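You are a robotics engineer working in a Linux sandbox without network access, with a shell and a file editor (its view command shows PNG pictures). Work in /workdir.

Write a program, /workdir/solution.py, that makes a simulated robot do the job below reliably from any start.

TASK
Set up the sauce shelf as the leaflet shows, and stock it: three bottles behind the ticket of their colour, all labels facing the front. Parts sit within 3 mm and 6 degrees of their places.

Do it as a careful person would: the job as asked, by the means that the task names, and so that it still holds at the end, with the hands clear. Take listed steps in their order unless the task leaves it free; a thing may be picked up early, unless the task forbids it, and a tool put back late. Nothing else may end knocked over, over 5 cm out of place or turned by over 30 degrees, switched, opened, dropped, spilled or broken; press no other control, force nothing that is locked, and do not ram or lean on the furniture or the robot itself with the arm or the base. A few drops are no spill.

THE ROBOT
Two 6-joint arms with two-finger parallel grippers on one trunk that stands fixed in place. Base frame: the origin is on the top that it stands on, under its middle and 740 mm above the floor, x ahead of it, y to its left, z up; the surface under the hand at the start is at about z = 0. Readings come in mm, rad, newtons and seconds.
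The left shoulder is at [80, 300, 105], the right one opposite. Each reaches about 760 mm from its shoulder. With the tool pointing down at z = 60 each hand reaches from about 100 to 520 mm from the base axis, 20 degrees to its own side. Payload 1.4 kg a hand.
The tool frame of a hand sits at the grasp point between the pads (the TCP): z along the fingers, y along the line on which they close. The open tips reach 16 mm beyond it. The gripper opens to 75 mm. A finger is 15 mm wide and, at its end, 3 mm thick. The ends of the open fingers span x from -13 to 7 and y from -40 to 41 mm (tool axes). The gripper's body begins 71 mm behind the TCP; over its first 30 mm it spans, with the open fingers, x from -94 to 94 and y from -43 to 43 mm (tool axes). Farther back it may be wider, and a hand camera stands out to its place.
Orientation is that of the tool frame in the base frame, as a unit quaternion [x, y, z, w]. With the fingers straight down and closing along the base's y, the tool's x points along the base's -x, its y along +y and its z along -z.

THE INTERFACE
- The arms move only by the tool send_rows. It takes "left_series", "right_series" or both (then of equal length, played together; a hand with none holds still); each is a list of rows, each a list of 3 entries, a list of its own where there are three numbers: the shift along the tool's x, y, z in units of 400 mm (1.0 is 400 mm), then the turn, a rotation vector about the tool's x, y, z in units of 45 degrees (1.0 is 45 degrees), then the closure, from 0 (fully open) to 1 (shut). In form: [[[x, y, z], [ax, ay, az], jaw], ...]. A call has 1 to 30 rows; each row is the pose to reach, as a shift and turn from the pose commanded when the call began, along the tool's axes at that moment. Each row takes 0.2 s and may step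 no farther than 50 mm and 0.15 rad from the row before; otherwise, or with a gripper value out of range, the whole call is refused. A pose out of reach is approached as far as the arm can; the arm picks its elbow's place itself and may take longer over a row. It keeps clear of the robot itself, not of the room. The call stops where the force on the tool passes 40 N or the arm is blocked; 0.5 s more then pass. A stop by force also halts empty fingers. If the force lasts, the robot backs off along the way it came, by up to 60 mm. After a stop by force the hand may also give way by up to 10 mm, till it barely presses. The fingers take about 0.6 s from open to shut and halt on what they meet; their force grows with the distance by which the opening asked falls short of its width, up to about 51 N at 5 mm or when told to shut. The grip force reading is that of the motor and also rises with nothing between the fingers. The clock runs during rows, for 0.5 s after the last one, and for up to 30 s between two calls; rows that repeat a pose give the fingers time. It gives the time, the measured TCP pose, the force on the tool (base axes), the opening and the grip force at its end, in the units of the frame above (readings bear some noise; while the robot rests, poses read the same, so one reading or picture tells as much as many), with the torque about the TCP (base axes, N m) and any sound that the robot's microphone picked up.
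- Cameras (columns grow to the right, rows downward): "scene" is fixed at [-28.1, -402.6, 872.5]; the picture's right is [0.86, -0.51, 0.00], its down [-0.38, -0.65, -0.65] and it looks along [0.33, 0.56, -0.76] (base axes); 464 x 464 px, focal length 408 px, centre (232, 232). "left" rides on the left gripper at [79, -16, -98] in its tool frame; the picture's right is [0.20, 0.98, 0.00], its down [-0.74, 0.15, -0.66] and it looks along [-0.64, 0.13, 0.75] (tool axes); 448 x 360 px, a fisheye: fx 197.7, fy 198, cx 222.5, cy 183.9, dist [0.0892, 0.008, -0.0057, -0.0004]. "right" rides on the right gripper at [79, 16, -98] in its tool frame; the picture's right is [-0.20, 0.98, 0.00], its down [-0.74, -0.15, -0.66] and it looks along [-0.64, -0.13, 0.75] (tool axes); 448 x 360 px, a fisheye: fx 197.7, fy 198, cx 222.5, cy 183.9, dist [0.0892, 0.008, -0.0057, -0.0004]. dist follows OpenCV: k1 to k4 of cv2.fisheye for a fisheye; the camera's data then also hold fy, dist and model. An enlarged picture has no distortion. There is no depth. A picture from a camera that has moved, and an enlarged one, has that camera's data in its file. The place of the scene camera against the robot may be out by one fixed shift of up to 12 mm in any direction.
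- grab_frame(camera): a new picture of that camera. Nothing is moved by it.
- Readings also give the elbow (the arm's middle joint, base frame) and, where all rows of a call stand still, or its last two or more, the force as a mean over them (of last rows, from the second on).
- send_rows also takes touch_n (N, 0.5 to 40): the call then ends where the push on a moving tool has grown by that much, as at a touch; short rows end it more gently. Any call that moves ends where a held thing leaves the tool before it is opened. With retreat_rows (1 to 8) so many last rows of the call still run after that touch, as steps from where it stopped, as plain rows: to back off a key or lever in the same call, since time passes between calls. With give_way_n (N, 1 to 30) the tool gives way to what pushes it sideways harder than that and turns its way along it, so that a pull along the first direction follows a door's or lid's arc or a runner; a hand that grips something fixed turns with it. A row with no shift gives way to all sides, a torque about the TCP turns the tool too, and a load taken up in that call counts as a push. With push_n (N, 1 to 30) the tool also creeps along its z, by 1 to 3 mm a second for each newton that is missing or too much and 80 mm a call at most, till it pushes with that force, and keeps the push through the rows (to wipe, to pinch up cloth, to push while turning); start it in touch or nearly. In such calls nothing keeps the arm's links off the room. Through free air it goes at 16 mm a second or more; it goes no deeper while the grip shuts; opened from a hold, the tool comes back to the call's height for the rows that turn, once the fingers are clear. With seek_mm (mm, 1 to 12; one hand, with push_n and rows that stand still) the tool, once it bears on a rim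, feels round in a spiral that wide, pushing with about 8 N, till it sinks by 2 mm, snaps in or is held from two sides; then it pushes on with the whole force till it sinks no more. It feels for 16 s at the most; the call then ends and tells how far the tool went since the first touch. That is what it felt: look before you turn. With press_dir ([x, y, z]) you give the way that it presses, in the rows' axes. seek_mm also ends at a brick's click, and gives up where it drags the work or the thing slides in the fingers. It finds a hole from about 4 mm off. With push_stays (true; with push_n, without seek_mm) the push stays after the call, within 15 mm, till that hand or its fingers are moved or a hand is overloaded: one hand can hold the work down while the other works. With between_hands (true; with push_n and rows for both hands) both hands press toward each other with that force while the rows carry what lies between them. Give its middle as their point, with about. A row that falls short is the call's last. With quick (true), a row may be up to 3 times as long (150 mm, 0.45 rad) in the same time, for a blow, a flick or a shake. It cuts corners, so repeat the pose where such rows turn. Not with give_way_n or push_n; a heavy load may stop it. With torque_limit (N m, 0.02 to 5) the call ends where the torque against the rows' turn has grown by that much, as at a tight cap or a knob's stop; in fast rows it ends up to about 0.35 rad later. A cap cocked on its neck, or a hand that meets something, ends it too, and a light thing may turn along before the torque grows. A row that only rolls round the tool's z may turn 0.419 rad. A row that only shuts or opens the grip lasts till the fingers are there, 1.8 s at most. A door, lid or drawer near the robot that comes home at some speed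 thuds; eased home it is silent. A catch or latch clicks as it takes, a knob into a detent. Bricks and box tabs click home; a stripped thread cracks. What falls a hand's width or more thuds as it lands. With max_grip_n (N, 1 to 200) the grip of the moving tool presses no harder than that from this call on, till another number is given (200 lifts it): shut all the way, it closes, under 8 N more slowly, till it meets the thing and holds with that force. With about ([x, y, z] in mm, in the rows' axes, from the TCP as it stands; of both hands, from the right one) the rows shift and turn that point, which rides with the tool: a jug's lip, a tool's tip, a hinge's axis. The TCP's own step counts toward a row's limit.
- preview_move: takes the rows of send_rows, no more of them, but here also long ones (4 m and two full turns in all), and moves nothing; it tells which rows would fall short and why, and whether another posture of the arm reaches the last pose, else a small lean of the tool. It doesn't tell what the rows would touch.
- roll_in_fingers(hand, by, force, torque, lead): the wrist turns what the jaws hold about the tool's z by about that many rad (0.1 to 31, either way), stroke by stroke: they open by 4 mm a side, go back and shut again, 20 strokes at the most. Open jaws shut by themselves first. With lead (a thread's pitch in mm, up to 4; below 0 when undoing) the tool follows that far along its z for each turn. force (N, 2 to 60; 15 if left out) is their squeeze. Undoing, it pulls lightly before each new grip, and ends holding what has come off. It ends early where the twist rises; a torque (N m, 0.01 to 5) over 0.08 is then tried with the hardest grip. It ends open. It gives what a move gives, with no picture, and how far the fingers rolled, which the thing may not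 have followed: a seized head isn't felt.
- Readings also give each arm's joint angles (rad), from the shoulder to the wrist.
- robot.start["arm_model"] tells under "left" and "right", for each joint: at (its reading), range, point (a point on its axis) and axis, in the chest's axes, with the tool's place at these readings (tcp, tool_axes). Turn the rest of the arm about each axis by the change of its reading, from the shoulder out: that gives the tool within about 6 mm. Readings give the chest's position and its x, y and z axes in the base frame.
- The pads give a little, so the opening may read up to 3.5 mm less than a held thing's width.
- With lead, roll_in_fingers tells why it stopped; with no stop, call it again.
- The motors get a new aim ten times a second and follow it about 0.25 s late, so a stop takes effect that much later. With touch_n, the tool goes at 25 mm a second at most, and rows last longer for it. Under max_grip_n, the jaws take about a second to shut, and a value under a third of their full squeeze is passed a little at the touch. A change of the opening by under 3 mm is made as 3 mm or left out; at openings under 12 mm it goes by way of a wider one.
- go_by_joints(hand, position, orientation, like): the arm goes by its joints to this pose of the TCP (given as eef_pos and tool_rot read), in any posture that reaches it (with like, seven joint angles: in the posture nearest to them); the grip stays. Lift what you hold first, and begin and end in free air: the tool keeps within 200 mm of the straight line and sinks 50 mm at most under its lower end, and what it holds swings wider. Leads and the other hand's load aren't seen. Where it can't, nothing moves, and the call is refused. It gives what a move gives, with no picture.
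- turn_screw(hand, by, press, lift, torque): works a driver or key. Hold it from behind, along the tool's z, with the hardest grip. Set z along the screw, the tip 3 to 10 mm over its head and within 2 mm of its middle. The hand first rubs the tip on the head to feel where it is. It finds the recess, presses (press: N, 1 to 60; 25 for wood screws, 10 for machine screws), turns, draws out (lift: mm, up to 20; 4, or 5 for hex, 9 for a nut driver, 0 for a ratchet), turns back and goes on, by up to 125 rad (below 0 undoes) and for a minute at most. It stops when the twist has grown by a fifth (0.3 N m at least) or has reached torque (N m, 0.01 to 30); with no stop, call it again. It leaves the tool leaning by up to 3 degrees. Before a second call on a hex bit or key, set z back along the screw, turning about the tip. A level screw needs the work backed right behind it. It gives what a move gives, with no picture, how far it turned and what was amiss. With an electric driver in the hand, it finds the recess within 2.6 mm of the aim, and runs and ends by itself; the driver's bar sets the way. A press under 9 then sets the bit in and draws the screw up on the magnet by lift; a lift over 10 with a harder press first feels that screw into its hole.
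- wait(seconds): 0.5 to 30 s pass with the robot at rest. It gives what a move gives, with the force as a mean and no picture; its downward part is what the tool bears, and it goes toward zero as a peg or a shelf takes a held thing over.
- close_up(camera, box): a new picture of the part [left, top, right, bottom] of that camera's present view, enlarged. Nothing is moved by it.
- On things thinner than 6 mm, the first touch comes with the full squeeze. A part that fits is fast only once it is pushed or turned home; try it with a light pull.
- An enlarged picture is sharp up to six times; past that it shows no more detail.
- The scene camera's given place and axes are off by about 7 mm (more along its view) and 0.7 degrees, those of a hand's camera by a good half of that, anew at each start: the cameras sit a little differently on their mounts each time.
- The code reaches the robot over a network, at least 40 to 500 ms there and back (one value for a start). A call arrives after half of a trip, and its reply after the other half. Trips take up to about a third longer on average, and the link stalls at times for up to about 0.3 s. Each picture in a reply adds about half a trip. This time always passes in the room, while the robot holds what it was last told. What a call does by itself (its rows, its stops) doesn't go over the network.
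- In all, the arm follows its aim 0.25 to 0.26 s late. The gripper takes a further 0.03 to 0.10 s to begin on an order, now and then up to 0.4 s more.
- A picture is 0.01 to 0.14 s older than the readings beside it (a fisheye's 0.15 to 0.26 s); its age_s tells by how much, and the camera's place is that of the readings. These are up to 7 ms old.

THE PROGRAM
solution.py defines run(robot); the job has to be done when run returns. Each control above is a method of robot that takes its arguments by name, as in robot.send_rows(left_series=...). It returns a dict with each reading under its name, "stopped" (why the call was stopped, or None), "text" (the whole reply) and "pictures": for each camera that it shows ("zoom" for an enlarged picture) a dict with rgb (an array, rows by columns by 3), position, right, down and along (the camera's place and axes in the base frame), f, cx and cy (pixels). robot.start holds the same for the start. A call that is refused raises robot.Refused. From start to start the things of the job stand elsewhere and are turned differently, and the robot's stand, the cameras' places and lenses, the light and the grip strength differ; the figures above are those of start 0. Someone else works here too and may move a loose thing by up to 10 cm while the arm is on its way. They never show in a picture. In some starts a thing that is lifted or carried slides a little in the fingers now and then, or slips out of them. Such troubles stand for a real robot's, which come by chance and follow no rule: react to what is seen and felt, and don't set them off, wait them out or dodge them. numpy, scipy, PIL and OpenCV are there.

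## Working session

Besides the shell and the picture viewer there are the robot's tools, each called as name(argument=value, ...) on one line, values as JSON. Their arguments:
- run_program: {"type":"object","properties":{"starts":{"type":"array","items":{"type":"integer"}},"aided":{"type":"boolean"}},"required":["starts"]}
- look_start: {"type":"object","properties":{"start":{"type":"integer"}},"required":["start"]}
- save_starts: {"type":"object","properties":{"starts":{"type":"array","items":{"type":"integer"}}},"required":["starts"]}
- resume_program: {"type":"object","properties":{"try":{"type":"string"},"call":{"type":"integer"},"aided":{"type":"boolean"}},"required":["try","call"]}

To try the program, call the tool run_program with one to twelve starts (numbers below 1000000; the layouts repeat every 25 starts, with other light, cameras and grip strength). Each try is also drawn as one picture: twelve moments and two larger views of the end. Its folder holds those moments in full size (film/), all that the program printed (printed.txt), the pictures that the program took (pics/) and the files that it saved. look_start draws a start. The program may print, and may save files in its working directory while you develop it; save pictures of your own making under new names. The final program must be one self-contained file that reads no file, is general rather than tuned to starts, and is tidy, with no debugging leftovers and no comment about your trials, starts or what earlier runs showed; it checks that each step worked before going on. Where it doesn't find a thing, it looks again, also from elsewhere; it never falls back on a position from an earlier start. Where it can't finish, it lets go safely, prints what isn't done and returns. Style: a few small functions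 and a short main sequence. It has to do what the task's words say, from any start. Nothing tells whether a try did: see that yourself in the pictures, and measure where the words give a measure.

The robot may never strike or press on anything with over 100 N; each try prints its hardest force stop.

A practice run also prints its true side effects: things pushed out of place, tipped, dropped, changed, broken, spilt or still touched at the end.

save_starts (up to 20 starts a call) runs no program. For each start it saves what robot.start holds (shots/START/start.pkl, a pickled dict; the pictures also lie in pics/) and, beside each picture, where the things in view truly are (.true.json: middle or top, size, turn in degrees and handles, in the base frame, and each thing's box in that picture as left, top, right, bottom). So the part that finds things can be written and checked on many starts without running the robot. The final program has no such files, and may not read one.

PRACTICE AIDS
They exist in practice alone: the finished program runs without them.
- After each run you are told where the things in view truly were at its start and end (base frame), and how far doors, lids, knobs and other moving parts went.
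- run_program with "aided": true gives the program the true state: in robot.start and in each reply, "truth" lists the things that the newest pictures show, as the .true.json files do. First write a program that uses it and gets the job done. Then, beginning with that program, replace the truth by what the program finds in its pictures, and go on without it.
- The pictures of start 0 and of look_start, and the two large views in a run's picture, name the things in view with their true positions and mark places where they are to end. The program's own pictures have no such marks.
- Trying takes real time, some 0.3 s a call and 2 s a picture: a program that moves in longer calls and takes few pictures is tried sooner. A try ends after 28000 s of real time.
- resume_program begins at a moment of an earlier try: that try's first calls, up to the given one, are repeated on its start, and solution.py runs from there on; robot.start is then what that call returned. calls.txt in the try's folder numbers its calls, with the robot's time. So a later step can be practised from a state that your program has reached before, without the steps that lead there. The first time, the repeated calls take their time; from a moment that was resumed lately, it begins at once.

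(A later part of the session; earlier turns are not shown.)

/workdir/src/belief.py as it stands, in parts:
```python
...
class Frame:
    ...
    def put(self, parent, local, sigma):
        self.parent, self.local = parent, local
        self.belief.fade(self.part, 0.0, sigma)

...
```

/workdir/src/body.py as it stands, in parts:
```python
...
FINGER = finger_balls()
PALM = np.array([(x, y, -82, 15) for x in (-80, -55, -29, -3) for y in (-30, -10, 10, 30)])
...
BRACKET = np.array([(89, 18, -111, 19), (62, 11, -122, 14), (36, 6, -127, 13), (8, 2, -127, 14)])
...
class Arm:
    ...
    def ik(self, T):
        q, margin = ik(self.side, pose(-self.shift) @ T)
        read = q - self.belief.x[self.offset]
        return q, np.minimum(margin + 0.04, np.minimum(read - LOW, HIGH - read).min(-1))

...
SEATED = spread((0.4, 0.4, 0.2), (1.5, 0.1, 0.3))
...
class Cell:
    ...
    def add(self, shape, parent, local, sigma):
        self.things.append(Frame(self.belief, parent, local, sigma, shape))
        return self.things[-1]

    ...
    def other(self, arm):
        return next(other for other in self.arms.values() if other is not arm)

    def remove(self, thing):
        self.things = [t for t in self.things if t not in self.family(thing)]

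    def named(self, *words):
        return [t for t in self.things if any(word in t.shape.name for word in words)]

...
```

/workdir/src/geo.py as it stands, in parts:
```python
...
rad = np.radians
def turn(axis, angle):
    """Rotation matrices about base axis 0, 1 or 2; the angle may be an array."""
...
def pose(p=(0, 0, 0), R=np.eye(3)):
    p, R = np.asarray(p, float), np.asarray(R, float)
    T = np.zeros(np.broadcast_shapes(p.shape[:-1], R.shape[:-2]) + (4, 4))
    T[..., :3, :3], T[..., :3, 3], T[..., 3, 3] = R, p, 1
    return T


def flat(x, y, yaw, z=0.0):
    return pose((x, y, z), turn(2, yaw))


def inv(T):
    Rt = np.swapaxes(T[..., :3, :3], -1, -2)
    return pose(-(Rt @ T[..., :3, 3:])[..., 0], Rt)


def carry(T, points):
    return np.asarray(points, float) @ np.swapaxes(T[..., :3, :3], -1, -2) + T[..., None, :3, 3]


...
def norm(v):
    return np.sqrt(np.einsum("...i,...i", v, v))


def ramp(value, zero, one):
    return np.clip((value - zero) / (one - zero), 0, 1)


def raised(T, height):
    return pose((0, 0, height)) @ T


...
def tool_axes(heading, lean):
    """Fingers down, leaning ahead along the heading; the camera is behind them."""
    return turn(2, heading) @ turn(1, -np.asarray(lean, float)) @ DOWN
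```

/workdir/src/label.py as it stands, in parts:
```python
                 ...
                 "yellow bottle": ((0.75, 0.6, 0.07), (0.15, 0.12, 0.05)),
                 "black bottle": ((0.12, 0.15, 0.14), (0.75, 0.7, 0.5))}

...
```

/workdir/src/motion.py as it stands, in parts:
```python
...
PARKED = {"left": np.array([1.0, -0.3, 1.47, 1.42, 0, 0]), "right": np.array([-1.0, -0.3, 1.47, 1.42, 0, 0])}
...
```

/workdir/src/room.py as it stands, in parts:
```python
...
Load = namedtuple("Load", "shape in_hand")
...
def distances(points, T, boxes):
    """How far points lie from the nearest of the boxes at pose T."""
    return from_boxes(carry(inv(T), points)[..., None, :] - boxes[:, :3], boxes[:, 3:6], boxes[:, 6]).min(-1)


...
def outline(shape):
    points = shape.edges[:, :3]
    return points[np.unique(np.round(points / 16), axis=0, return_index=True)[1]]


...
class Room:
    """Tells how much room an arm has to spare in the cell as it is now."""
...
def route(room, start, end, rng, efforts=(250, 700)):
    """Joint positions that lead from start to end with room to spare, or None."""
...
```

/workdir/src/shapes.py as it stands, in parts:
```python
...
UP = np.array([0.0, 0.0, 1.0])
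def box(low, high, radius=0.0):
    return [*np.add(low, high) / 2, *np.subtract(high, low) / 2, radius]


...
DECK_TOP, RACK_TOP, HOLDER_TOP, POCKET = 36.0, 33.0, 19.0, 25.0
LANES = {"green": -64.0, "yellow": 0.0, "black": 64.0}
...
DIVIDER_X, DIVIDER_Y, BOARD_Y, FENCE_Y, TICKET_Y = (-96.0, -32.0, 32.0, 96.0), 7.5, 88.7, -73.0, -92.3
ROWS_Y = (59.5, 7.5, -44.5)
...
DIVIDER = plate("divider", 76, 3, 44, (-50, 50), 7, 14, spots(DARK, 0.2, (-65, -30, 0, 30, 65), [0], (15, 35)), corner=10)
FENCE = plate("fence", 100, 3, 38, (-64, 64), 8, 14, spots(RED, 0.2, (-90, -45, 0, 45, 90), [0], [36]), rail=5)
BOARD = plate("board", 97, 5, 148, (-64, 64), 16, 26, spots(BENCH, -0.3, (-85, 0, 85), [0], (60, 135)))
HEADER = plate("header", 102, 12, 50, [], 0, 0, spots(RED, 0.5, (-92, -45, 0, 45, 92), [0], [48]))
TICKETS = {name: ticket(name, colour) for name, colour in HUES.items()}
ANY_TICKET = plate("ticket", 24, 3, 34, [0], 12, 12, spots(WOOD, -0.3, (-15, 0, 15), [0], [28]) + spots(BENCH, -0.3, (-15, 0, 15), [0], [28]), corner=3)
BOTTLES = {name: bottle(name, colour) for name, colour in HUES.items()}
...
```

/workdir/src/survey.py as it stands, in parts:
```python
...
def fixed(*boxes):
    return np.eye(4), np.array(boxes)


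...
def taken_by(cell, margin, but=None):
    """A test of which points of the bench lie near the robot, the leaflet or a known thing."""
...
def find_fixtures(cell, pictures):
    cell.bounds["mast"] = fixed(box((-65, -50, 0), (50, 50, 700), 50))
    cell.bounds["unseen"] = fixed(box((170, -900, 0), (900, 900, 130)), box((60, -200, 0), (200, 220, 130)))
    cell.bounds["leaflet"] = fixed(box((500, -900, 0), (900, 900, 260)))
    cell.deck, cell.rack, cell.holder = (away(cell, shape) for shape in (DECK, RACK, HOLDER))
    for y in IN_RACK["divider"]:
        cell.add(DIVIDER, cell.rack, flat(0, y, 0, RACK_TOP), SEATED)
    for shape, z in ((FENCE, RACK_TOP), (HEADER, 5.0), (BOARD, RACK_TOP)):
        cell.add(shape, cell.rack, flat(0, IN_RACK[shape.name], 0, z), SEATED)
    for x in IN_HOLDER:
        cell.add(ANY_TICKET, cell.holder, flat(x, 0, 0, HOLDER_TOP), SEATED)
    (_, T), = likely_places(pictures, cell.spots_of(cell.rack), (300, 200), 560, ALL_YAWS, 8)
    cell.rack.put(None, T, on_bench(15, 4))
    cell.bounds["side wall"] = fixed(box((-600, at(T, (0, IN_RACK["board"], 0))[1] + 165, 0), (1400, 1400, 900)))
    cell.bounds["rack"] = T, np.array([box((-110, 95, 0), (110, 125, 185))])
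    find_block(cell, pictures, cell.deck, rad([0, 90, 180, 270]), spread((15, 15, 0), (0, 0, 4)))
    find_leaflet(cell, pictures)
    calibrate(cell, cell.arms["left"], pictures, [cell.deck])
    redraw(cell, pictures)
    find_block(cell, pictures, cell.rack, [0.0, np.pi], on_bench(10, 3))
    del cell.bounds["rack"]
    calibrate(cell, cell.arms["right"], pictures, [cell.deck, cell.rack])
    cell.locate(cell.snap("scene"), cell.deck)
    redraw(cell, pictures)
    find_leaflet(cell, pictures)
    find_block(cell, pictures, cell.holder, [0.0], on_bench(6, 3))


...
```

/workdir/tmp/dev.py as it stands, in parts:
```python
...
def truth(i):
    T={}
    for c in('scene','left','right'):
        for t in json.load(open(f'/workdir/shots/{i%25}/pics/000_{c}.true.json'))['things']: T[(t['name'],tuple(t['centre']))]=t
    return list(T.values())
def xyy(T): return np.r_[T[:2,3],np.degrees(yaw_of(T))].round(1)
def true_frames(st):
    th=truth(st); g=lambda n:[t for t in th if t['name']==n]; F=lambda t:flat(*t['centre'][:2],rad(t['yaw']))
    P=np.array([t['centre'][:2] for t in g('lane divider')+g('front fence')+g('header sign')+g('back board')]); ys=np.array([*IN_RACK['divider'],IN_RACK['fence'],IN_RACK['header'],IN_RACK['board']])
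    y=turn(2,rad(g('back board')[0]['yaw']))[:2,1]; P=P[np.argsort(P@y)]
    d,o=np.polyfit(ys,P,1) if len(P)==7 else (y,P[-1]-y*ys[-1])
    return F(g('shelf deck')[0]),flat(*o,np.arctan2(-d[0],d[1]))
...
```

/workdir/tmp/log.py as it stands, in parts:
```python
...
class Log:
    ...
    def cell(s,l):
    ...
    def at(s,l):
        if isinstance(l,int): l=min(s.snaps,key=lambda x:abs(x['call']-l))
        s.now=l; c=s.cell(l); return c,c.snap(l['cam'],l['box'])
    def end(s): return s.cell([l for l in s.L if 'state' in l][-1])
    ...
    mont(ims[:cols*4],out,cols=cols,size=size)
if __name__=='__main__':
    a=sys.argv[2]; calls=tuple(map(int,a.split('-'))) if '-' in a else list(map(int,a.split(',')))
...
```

```bash
cd /workdir && cat > src/plan.py <<'E'
from survey import *

# A place is a pose on a parent (None is the bench). A grasp is the tool's pose on a thing and
# how far the tool backs off from it. A way is a list of shifts from a place, the farthest first.
Place = namedtuple("Place", "parent local")
Grasps = namedtuple("Grasps", "tools back merit")
Hold = namedtuple("Hold", "ease arm tool back way")
Move = namedtuple("Move", "ease pick put place")


def kind(thing):
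    return thing.shape.name.split()[-1]


def thickness(shape):
    return 2 * shape.boxes[-1 if shape.boxes[0, 6] else 0, 4]


def opening_for(shape, letting_go):
    return thickness(shape) + (7.0 if letting_go else 16.0)


def depth_at(thing, place):
    """How deep a thing sits in what it stands on."""
    if kind(thing) == "header" and place.parent:
        return POCKET if place.parent.shape is BOARD else RACK_TOP - place.local[2, 3]
    return -(thing.shape.boxes[:, 2] - thing.shape.boxes[:, 5]).min()


def pose_of(place, shift=(0, 0, 0)):
    local = pose(shift) @ place.local
    return place.parent.T @ local if place.parent else local


def trial_grasps(shape):
    """Rows of x, z, heading, lean and merit."""
    if shape.boxes[0, 6]:
        return [(0, 113, heading, lean, 1 - abs(lean - 25) / 300)
                for heading in range(0, 360, 10) for lean in (-30, -20, -10, 0, 10, 20, 30, 35, 40, 45, 50, 60)]
    half, top = shape.boxes[0, 3], 2 * shape.boxes[0, 5]
    depths = {"header": (4, 14, 26), "board": (12, 30, 50, 80, 110)}.get(shape.name, (7,))
    return [(x * half, top - depth, heading, lean, 1 - 0.3 * abs(x) - abs(lean - 15) / 300)
            for x in (-0.85, -0.6, -0.3, 0, 0.3, 0.6, 0.85) if abs(x) * half < half - 10
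            for depth in depths for heading in (0, 180) for lean in range(-30, 71, 10)]


def grasps_for(shape):
    """The grasps in which the pads lie well on a thing and the rest of the hand is clear of it."""
    x, z, heading, lean, merit = np.array(trial_grasps(shape), float).T
    tools = pose(np.c_[x, 0 * x, z], tool_axes(rad(heading), rad(lean)))
    hand = np.vstack([PALM, BRACKET * [1, 0, 1, 1]])
    good = (distances(carry(tools, hand[:, :3]), np.eye(4), shape.boxes) - hand[:, 3]).min(1) > 8
    good &= distances(at(tools, (0, 0, 12)), np.eye(4), shape.boxes) < 1
    backs = np.arange(30.0, 120, 10)
    fingers = np.array([carry(tools, FINGER[:, :3] * [1, 0, 1] - [0, 0, back]) for back in backs])
    clear = distances(fingers, np.eye(4), shape.boxes).min(2) > 10
    good &= clear.any(0)
    return Grasps(tools[good], backs[clear.argmax(0)][good], merit[good])


GRASPS = {shape.name: grasps_for(shape) for shape in (DIVIDER, FENCE, BOARD, HEADER, *TICKETS.values(), *BOTTLES.values())}


def load_room(cell, thing, poses):
    """How far a thing at each of these poses stays from the others."""
    points = carry(poses, outline(thing.shape))
    solids = [(t.T, t.shape.boxes) for t in cell.things if t is not thing] + list(cell.bounds.values())
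    return np.min([distances(points, T, boxes).min(-1) for T, boxes in solids
                   if (abs(carry(inv(T), poses[:, :3, 3])[:, None] - boxes[:, :3]) < boxes[:, 3:6] + 220).all(2).any()]
                  + [np.full(len(poses), 99.0)], 0)


def ways_to(cell, thing, place):
    """The ways into or out of a place that the thing fits through, each with its merit."""
    depth, parent = depth_at(thing, place), place.parent.shape.name if place.parent else "bench"
    if kind(thing) == "bottle" and parent == "deck":
        ways = [(1.0 - ahead / 900, [(0, -ahead, 52), (0, -ahead, 7), (0, 0, 5)]) for ahead in (0, 8, 45, 95)]
    elif parent in ("deck", "board"):
        aside = {"board": 14, "fence": -10, "ticket": -5, "header": -16}.get(kind(thing), 0)
        ways = [(1.0, [(0, aside, depth + 24), (0, 0, depth + 4)]), (0.85, [(0, aside, depth + 9), (0, 0, depth + 4)])]
    else:
        ways = [(1.0, [(0, 0, 128 if kind(thing) == "bottle" else depth + 50)]), (0.9, [(0, 0, depth + 12)])]
    return [(merit, way) for merit, way in ways
            if load_room(cell, thing, np.array([pose_of(place, shift) for shift in way])).min() > 1.0]


def reach_ease(arm, tools):
    return ramp(arm.ik(tools)[1], 0.0, 0.14)


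def holds_at(cell, thing, place, grasps, letting_go, arms):
    """For each arm and grasp, how easily the hand gets at a thing in a place and moves it in or out."""
    T, ways, holds = pose_of(place), ways_to(cell, thing, place), []
    for arm in arms:
        room = Room(cell, arm, opening_for(thing.shape, letting_go), skip=[thing], other_at=PARKED[cell.other(arm).side])

        def ease_of(tools, so_far):
            ease = np.minimum(so_far, reach_ease(arm, tools))
            ease[ease > 0] = np.minimum(ease[ease > 0], ramp(room(arm.ik(tools[ease > 0])[0]), -2.0, 6.0))
            return ease

        there = ease_of(T @ grasps.tools, 1.0)
        there = ease_of(T @ grasps.tools @ pose(np.outer(-grasps.back, UP)), there)
        eases = [0 * there]
        for merit, way in ways:
            ease = there
            for shift in way:
                ease = ease_of(pose_of(place, shift) @ grasps.tools, ease)
            eases.append(merit * ease)
        holds += [Hold(merit * ease[best], arm, tool, back, ways[best - 1][1] if best else None)
                  for tool, back, merit, ease, best in zip(*grasps, np.transpose(eases), np.argmax(eases, 0))]
    return holds


def place_of(thing):
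    return Place(thing.parent, thing.on_parent)


def carry_route(cell, thing, move, efforts=(250,)):
    """A route for the arm from where the thing has been lifted to where it starts down."""
    arm, tool = move.pick.arm, move.pick.tool
    room = Room(cell, arm, thickness(thing.shape), Load(thing.shape, inv(tool)), [thing], PARKED[cell.other(arm).side])
    ends = [arm.ik(pose_of(place, hold.way[0]) @ tool)[0] for place, hold in ((place_of(thing), move.pick), (move.place, move.put))]
    return route(room, *ends, cell.rng, efforts)


def some_of(cell, holds, count):
    """A varied choice among the better holds."""
    holds = [hold for hold in holds if hold.ease > 0.7 * max(h.ease for h in holds)]
    return [holds[i] for i in cell.rng.permutation(len(holds))[:count]]


def best_at(cell, thing, place, holds, letting_go):
    """The best of these holds' grasps for another place, as the hold there and the hold that it came from."""
    pairs = []
    for arm in {hold.arm for hold in holds}:
        own = [hold for hold in holds if hold.arm is arm]
        grasps = Grasps(*(np.array(v) for v in zip(*((h.tool, h.back, 1.0) for h in own))))
        pairs += zip(holds_at(cell, thing, place, grasps, letting_go, [arm]), own)
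    return max(pairs, key=lambda pair: min(pair[0].ease, pair[1].ease))


def staging_moves(cell, thing, picks, puts):
    """Moves to a free spot of the bench from which the thing can be taken in a grasp that fits its place."""
    picks, puts = some_of(cell, picks, 30), some_of(cell, puts, 30)
    if not picks or not puts:
        return []
    middles = [*itertools.product(np.arange(130, 520, 30.0), np.arange(-330, 560, 30.0)), thing.T[:2, 3]]
    middles = np.array([flat(*middle, 0) for middle in middles])
    middles = middles[~taken_by(cell, 40, thing)(middles[:, :3, 3]), None]
    stages = (middles @ pose(R=turn(2, rad(np.arange(0, 360, 15))))).reshape(-1, 4, 4)
    promise = [np.max([np.minimum(h.ease, np.minimum(reach_ease(h.arm, stages @ h.tool), reach_ease(h.arm, raised(stages @ h.tool, 50))))
                       for h in holds], 0) for holds in (picks, puts)]
    promise = np.min(promise, 0) * (1 - norm(stages[:, :2, 3] - thing.T[:2, 3]) / 4000) + cell.rng.uniform(0, 0.1, len(stages))
    stages = stages[np.argsort(-promise)[:1500]]
    moves = []
    for stage in stages[load_room(cell, thing, raised(stages, 1)) > 18][:60]:
        place = Place(None, stage)
        (put, pick), onward = best_at(cell, thing, place, picks, True), best_at(cell, thing, place, puts, False)
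        moves.append(Move(min(hold.ease for hold in (put, pick, *onward)), pick, put, place))
        if sum(move.ease > 0.85 * min(max(h.ease for h in picks), max(h.ease for h in puts)) for move in moves) > 3:
            break
    return moves


def first_with_route(cell, thing, moves, least):
    moves = sorted((move for move in moves if move.ease > least), key=lambda move: -move.ease)
    return next((move for move in moves[:3] + moves[3::6][:4] if carry_route(cell, thing, move)), None)


def plan(cell, thing, places, may_stage=True):
    """The next move that brings a thing to one of the places, or nearer to that; None if there is none."""
    grasps, arms = GRASPS[thing.shape.name], cell.arms.values()
    picks = holds_at(cell, thing, place_of(thing), grasps, False, arms)
    puts = [holds_at(cell, thing, place, grasps, True, arms) for place in places]
    moves = [Move(min(pick.ease, put.ease), pick, put, place) for place, holds in zip(places, puts) for pick, put in zip(picks, holds)]
    possible = min(max(h.ease for h in picks), max(h.ease for holds in puts for h in holds))
    move = first_with_route(cell, thing, moves, 0.55 * possible)
    if move is None and may_stage and kind(thing) in ("bottle", "header"):
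        move = first_with_route(cell, thing, moves + staging_moves(cell, thing, picks, puts[0]), 0.0)
    return move or (first_with_route(cell, thing, moves, 0.0) if may_stage else None)
E
cat > tmp/f2.py <<'E'
from log import *
import world as W0
def world(st):
    R=[r for r in glob.glob(f'/workdir/runs/01[6-9]_start{st}')+glob.glob(f'/workdir/runs/015_start{st}') if st not in (0,1) and not('016' in r and st in(7,14,22))]
    G=Log(sorted(R)[-1] if R else '017_start5'); c=G.end(); T=truth(st)
    black=[b.T for b in c.named('black bottle')] if R else []
    for b in c.named('bottle'): c.remove(b)
    c.belief.x[:]=0 if not R else c.belief.x
    if not R:
        d,r=true_frames(st); c.deck.put(None,d,np.zeros(6)); c.rack.put(None,r,np.zeros(6))
        tk=[t for t in T if 'ticket' in t['name']]; c.holder.put(None,flat(*np.mean([t['centre'][:2] for t in tk],0),rad(tk[0]['yaw'])+np.pi),np.zeros(6))
        c.bounds['leaflet']=flat(max(530,d[0,3]+165),d[1,3]+40,-np.pi/2),c.bounds['leaflet'][1]; c.bounds['side wall']=fixed(box((-600,at(r,(0,110,0))[1]+165,0),(1400,1400,900)))
    for t in T:
        if 'bottle' in t['name']: c.add(BOTTLES['green' if 'mild' in t['name'] else 'yellow'],None,flat(*t['centre'][:2],rad(t['yaw'])),np.zeros(6))
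    oy=np.median([b.T[1,3] for b in c.named('bottle')])+75
    for p in ([(b[0,3],b[1,3]) for b in black] if R else [(305,oy+7),(470,oy-80),(400,oy-165),(200,oy+120),(470,oy-170)]):
        if len(c.named('black bottle'))<3 and (R or not taken_by(c,35)(np.array([[*p,0.]]))[0]): c.add(BOTTLES['black'],None,flat(*p,rad(c.rng.uniform(-170,-10))),np.zeros(6))
    for t,n in zip(c.named('ticket'),('yellow','black','green')):
        if t.shape is ANY_TICKET: t.shape=TICKETS[n]; t.put(c.holder,t.local@flat(0,0,np.pi*(c.holder.T[0,1]<0)),SEATED)
        t.local[2,3]=HOLDER_TOP
    c.bounds.pop('kit',None); c.bounds['unseen']=fixed(box((220,-900,0),(520,min(b.T[1,3] for b in c.named('bottle'))-60,110)))
    for a in c.arms.values(): a.read=PARKED[a.side]
    return c
def desc(m,t):
    if m is None: return 'NONE'
    G=m.pick.tool; lean=np.degrees(np.arctan2(-G[2,0],-G[2,2]))
    return f"{m.pick.arm.side[0].upper()}{m.ease:.1f}l{lean:.0f}"+('' if kind(t)=='bottle' else f"x{G[0,3]:.0f}")+('' if m.place.parent else '>')
def do(c,t,places,o):
    for k in range(3):
        m=plan(c,t,places); o.append(desc(m,t))
        if m is None: break
        t.put(m.place.parent,m.place.local,np.zeros(6))
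        if m.place.parent: return
    t.put(*places[0],np.zeros(6))
def both(p,*xyz): return [Place(p,flat(xyz[0],xyz[1],xyz[2]+a,xyz[3])) for a in(0,np.pi)]
if __name__=='__main__':
  for st in map(int,sys.argv[1:]):
    c=world(st); t0=time.time(); o=[]; d=c.deck
    for t,x in zip(c.named('divider'),sorted(DIVIDER_X,key=lambda x:at(d.T,(x,0,0))[1])): do(c,t,both(d,x,DIVIDER_Y,np.pi/2,DECK_TOP),o)
    b,=c.named('board'); o.append('| B'); do(c,b,both(d,0,BOARD_Y,0,DECK_TOP),o); b.put(d,flat(0,BOARD_Y,0,DECK_TOP),np.zeros(6))
    o.append('H'); do(c,c.named('header')[0],[Place(b,flat(0,0,0,148-POCKET))],o)
    o.append('F'); do(c,c.named('fence')[0],both(d,0,FENCE_Y,0,DECK_TOP),o); o.append('T')
    for n,x in LANES.items(): do(c,c.named(n+' ticket')[0],[Place(d,flat(x,TICKET_Y,0,DECK_TOP))],o)
    o.append('\n    ')
    for y in ROWS_Y:
        for n,x in LANES.items():
            B=[b for b in c.named(n+' bottle') if b.parent is None]
            if B: do(c,min(B,key=lambda b:norm(b.T[:2,3]-(250,50))),[Place(d,flat(x,y,0,DECK_TOP))],o)
        o.append('|')
    print(st,xyy(d.T).round(),' '.join(o).replace('> ','>'),f'{time.time()-t0:.0f}s',flush=True)
E
cd tmp && sed -i '/^import world as W0/d' f2.py && (OMP_NUM_THREADS=1 timeout 500 python f2.py 4 5 7 14 > o1.txt 2>&1 & OMP_NUM_THREADS=1 timeout 500 python f2.py 3 22 19 2 > o2.txt 2>&1; wait; cat o1.txt o2.txt)
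```

```text
4 [356. 200. -80.] L1.0l10x0 L1.0l10x0 L1.0l10x0 L1.0l10x0 | B NONE H NONE F L1.0l20x0 T L0.6l-0x0 L0.6l-0x0 L0.6l10x0 
     R0.9l30>L0.9l45 R0.9l30>L0.9l50 L0.9l45 | L1.0l30 L0.8l30 L0.9l50 | R0.7l50>L0.9l50 R0.9l45 R0.9l35 | 9s
5 [382. 191.  75.] L0.9l10x23 L1.0l10x0 L1.0l10x0 L1.0l10x0 | B NONE H NONE F L0.6l30x60 T NONE L0.2l-10x-7 L0.3l20x7 
     R0.2l40>L0.2l10 R0.2l35>L0.2l30>R0.2l20>R0.2l50>L0.2l10 | R0.9l45>L0.9l30 L0.9l50>L0.9l30 R0.9l40>L0.9l20 | R0.6l60 R0.6l60 R0.9l30>L0.9l30 | 23s
7 [354. 380. -90.] L1.0l10x0 L1.0l10x0 L1.0l10x0 L1.0l10x0 | B NONE H NONE F L1.0l20x0 T NONE NONE L0.4l-0x0 
     L0.6l60 L0.9l45 L0.9l45 | L1.0l30 L0.9l40 L0.9l20 | L0.9l45 L0.9l20 L1.0l35 | 8s
14 [372. 284.  -4.] L0.6l30x65 L1.0l10x0 L1.0l10x0 L1.0l10x0 | B L0.9l40x0 H L0.4l60x0 F L1.0l20x0 T L0.2l30x-7 L0.6l-0x0 L0.5l10x7 
     L0.5l-30 L0.5l35>L0.3l-20 R0.5l45>L0.5l30>L0.5l-30 | L0.9l40 L1.0l35 L0.6l35 | R0.9l60 L0.9l40>L0.9l35 L0.9l45 | 14s
3 [ 376.  270. -175.] L1.0l10x0 L1.0l10x0 L1.0l10x0 L1.0l10x0 | B L0.9l30x0 H NONE F L1.0l20x0 T NONE NONE NONE 
     L0.8l30>L0.8l30>L0.6l60 L0.6l50 R0.8l45>L0.6l50 | L0.6l50 R0.9l45>L0.9l60 R0.9l30>L0.9l45 | R0.9l35>L0.9l40>L1.0l35 L0.6l30 L0.9l45>L0.9l40>L0.9l45 | 29s
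22 [272. 295.  97.] L1.0l10x0 L1.0l10x0 L1.0l10x0 L1.0l10x0 | B NONE H L0.3l-0x0>R0.6l50x-61 F L1.0l20x0 T L0.5l10x-7 L0.4l-10x0 L0.6l-0x0 
     R0.4l30>L0.4l10 L0.3l35>L0.3l10 L0.3l10 | L0.9l45>L1.0l35 L0.9l30 R0.9l35>L0.9l30 | R0.9l45>L0.9l45 L0.9l50>L0.9l20 R0.9l45>L0.9l20 | 15s
19 [390. 188. -90.] L1.0l10x0 L1.0l10x0 L1.0l10x0 L1.0l10x0 | B NONE H NONE F L1.0l20x0 T L0.5l20x0 L0.6l-0x0 L0.6l10x0 
     L0.9l35>L0.9l45 R0.9l35>L0.9l45 R0.8l60 | L1.0l30 L0.9l45 R0.9l45 | R0.9l35>L0.9l50 R0.6l60 R0.9l40 | 8s
Traceback (most recent call last):
  File "/workdir/tmp/f2.py", line 42, in <module>
    for n,x in LANES.items(): do(c,c.named(n+' ticket')[0],[Place(d,flat(x,TICKET_Y,0,DECK_TOP))],o)
                                   ~~~~~~~~~~~~~~~~~~~~^^^
IndexError: list index out of range
```

```bash
cd /workdir && ls && wc -l src/*.py
```

```text
build.py
old
pics
runs
shots
solution.py
src
start0
tmp
   70 src/belief.py
  189 src/body.py
  158 src/geo.py
   80 src/label.py
  137 src/motion.py
  181 src/plan.py
  127 src/room.py
  143 src/shapes.py
  261 src/sight.py
  247 src/survey.py
 1593 total
```

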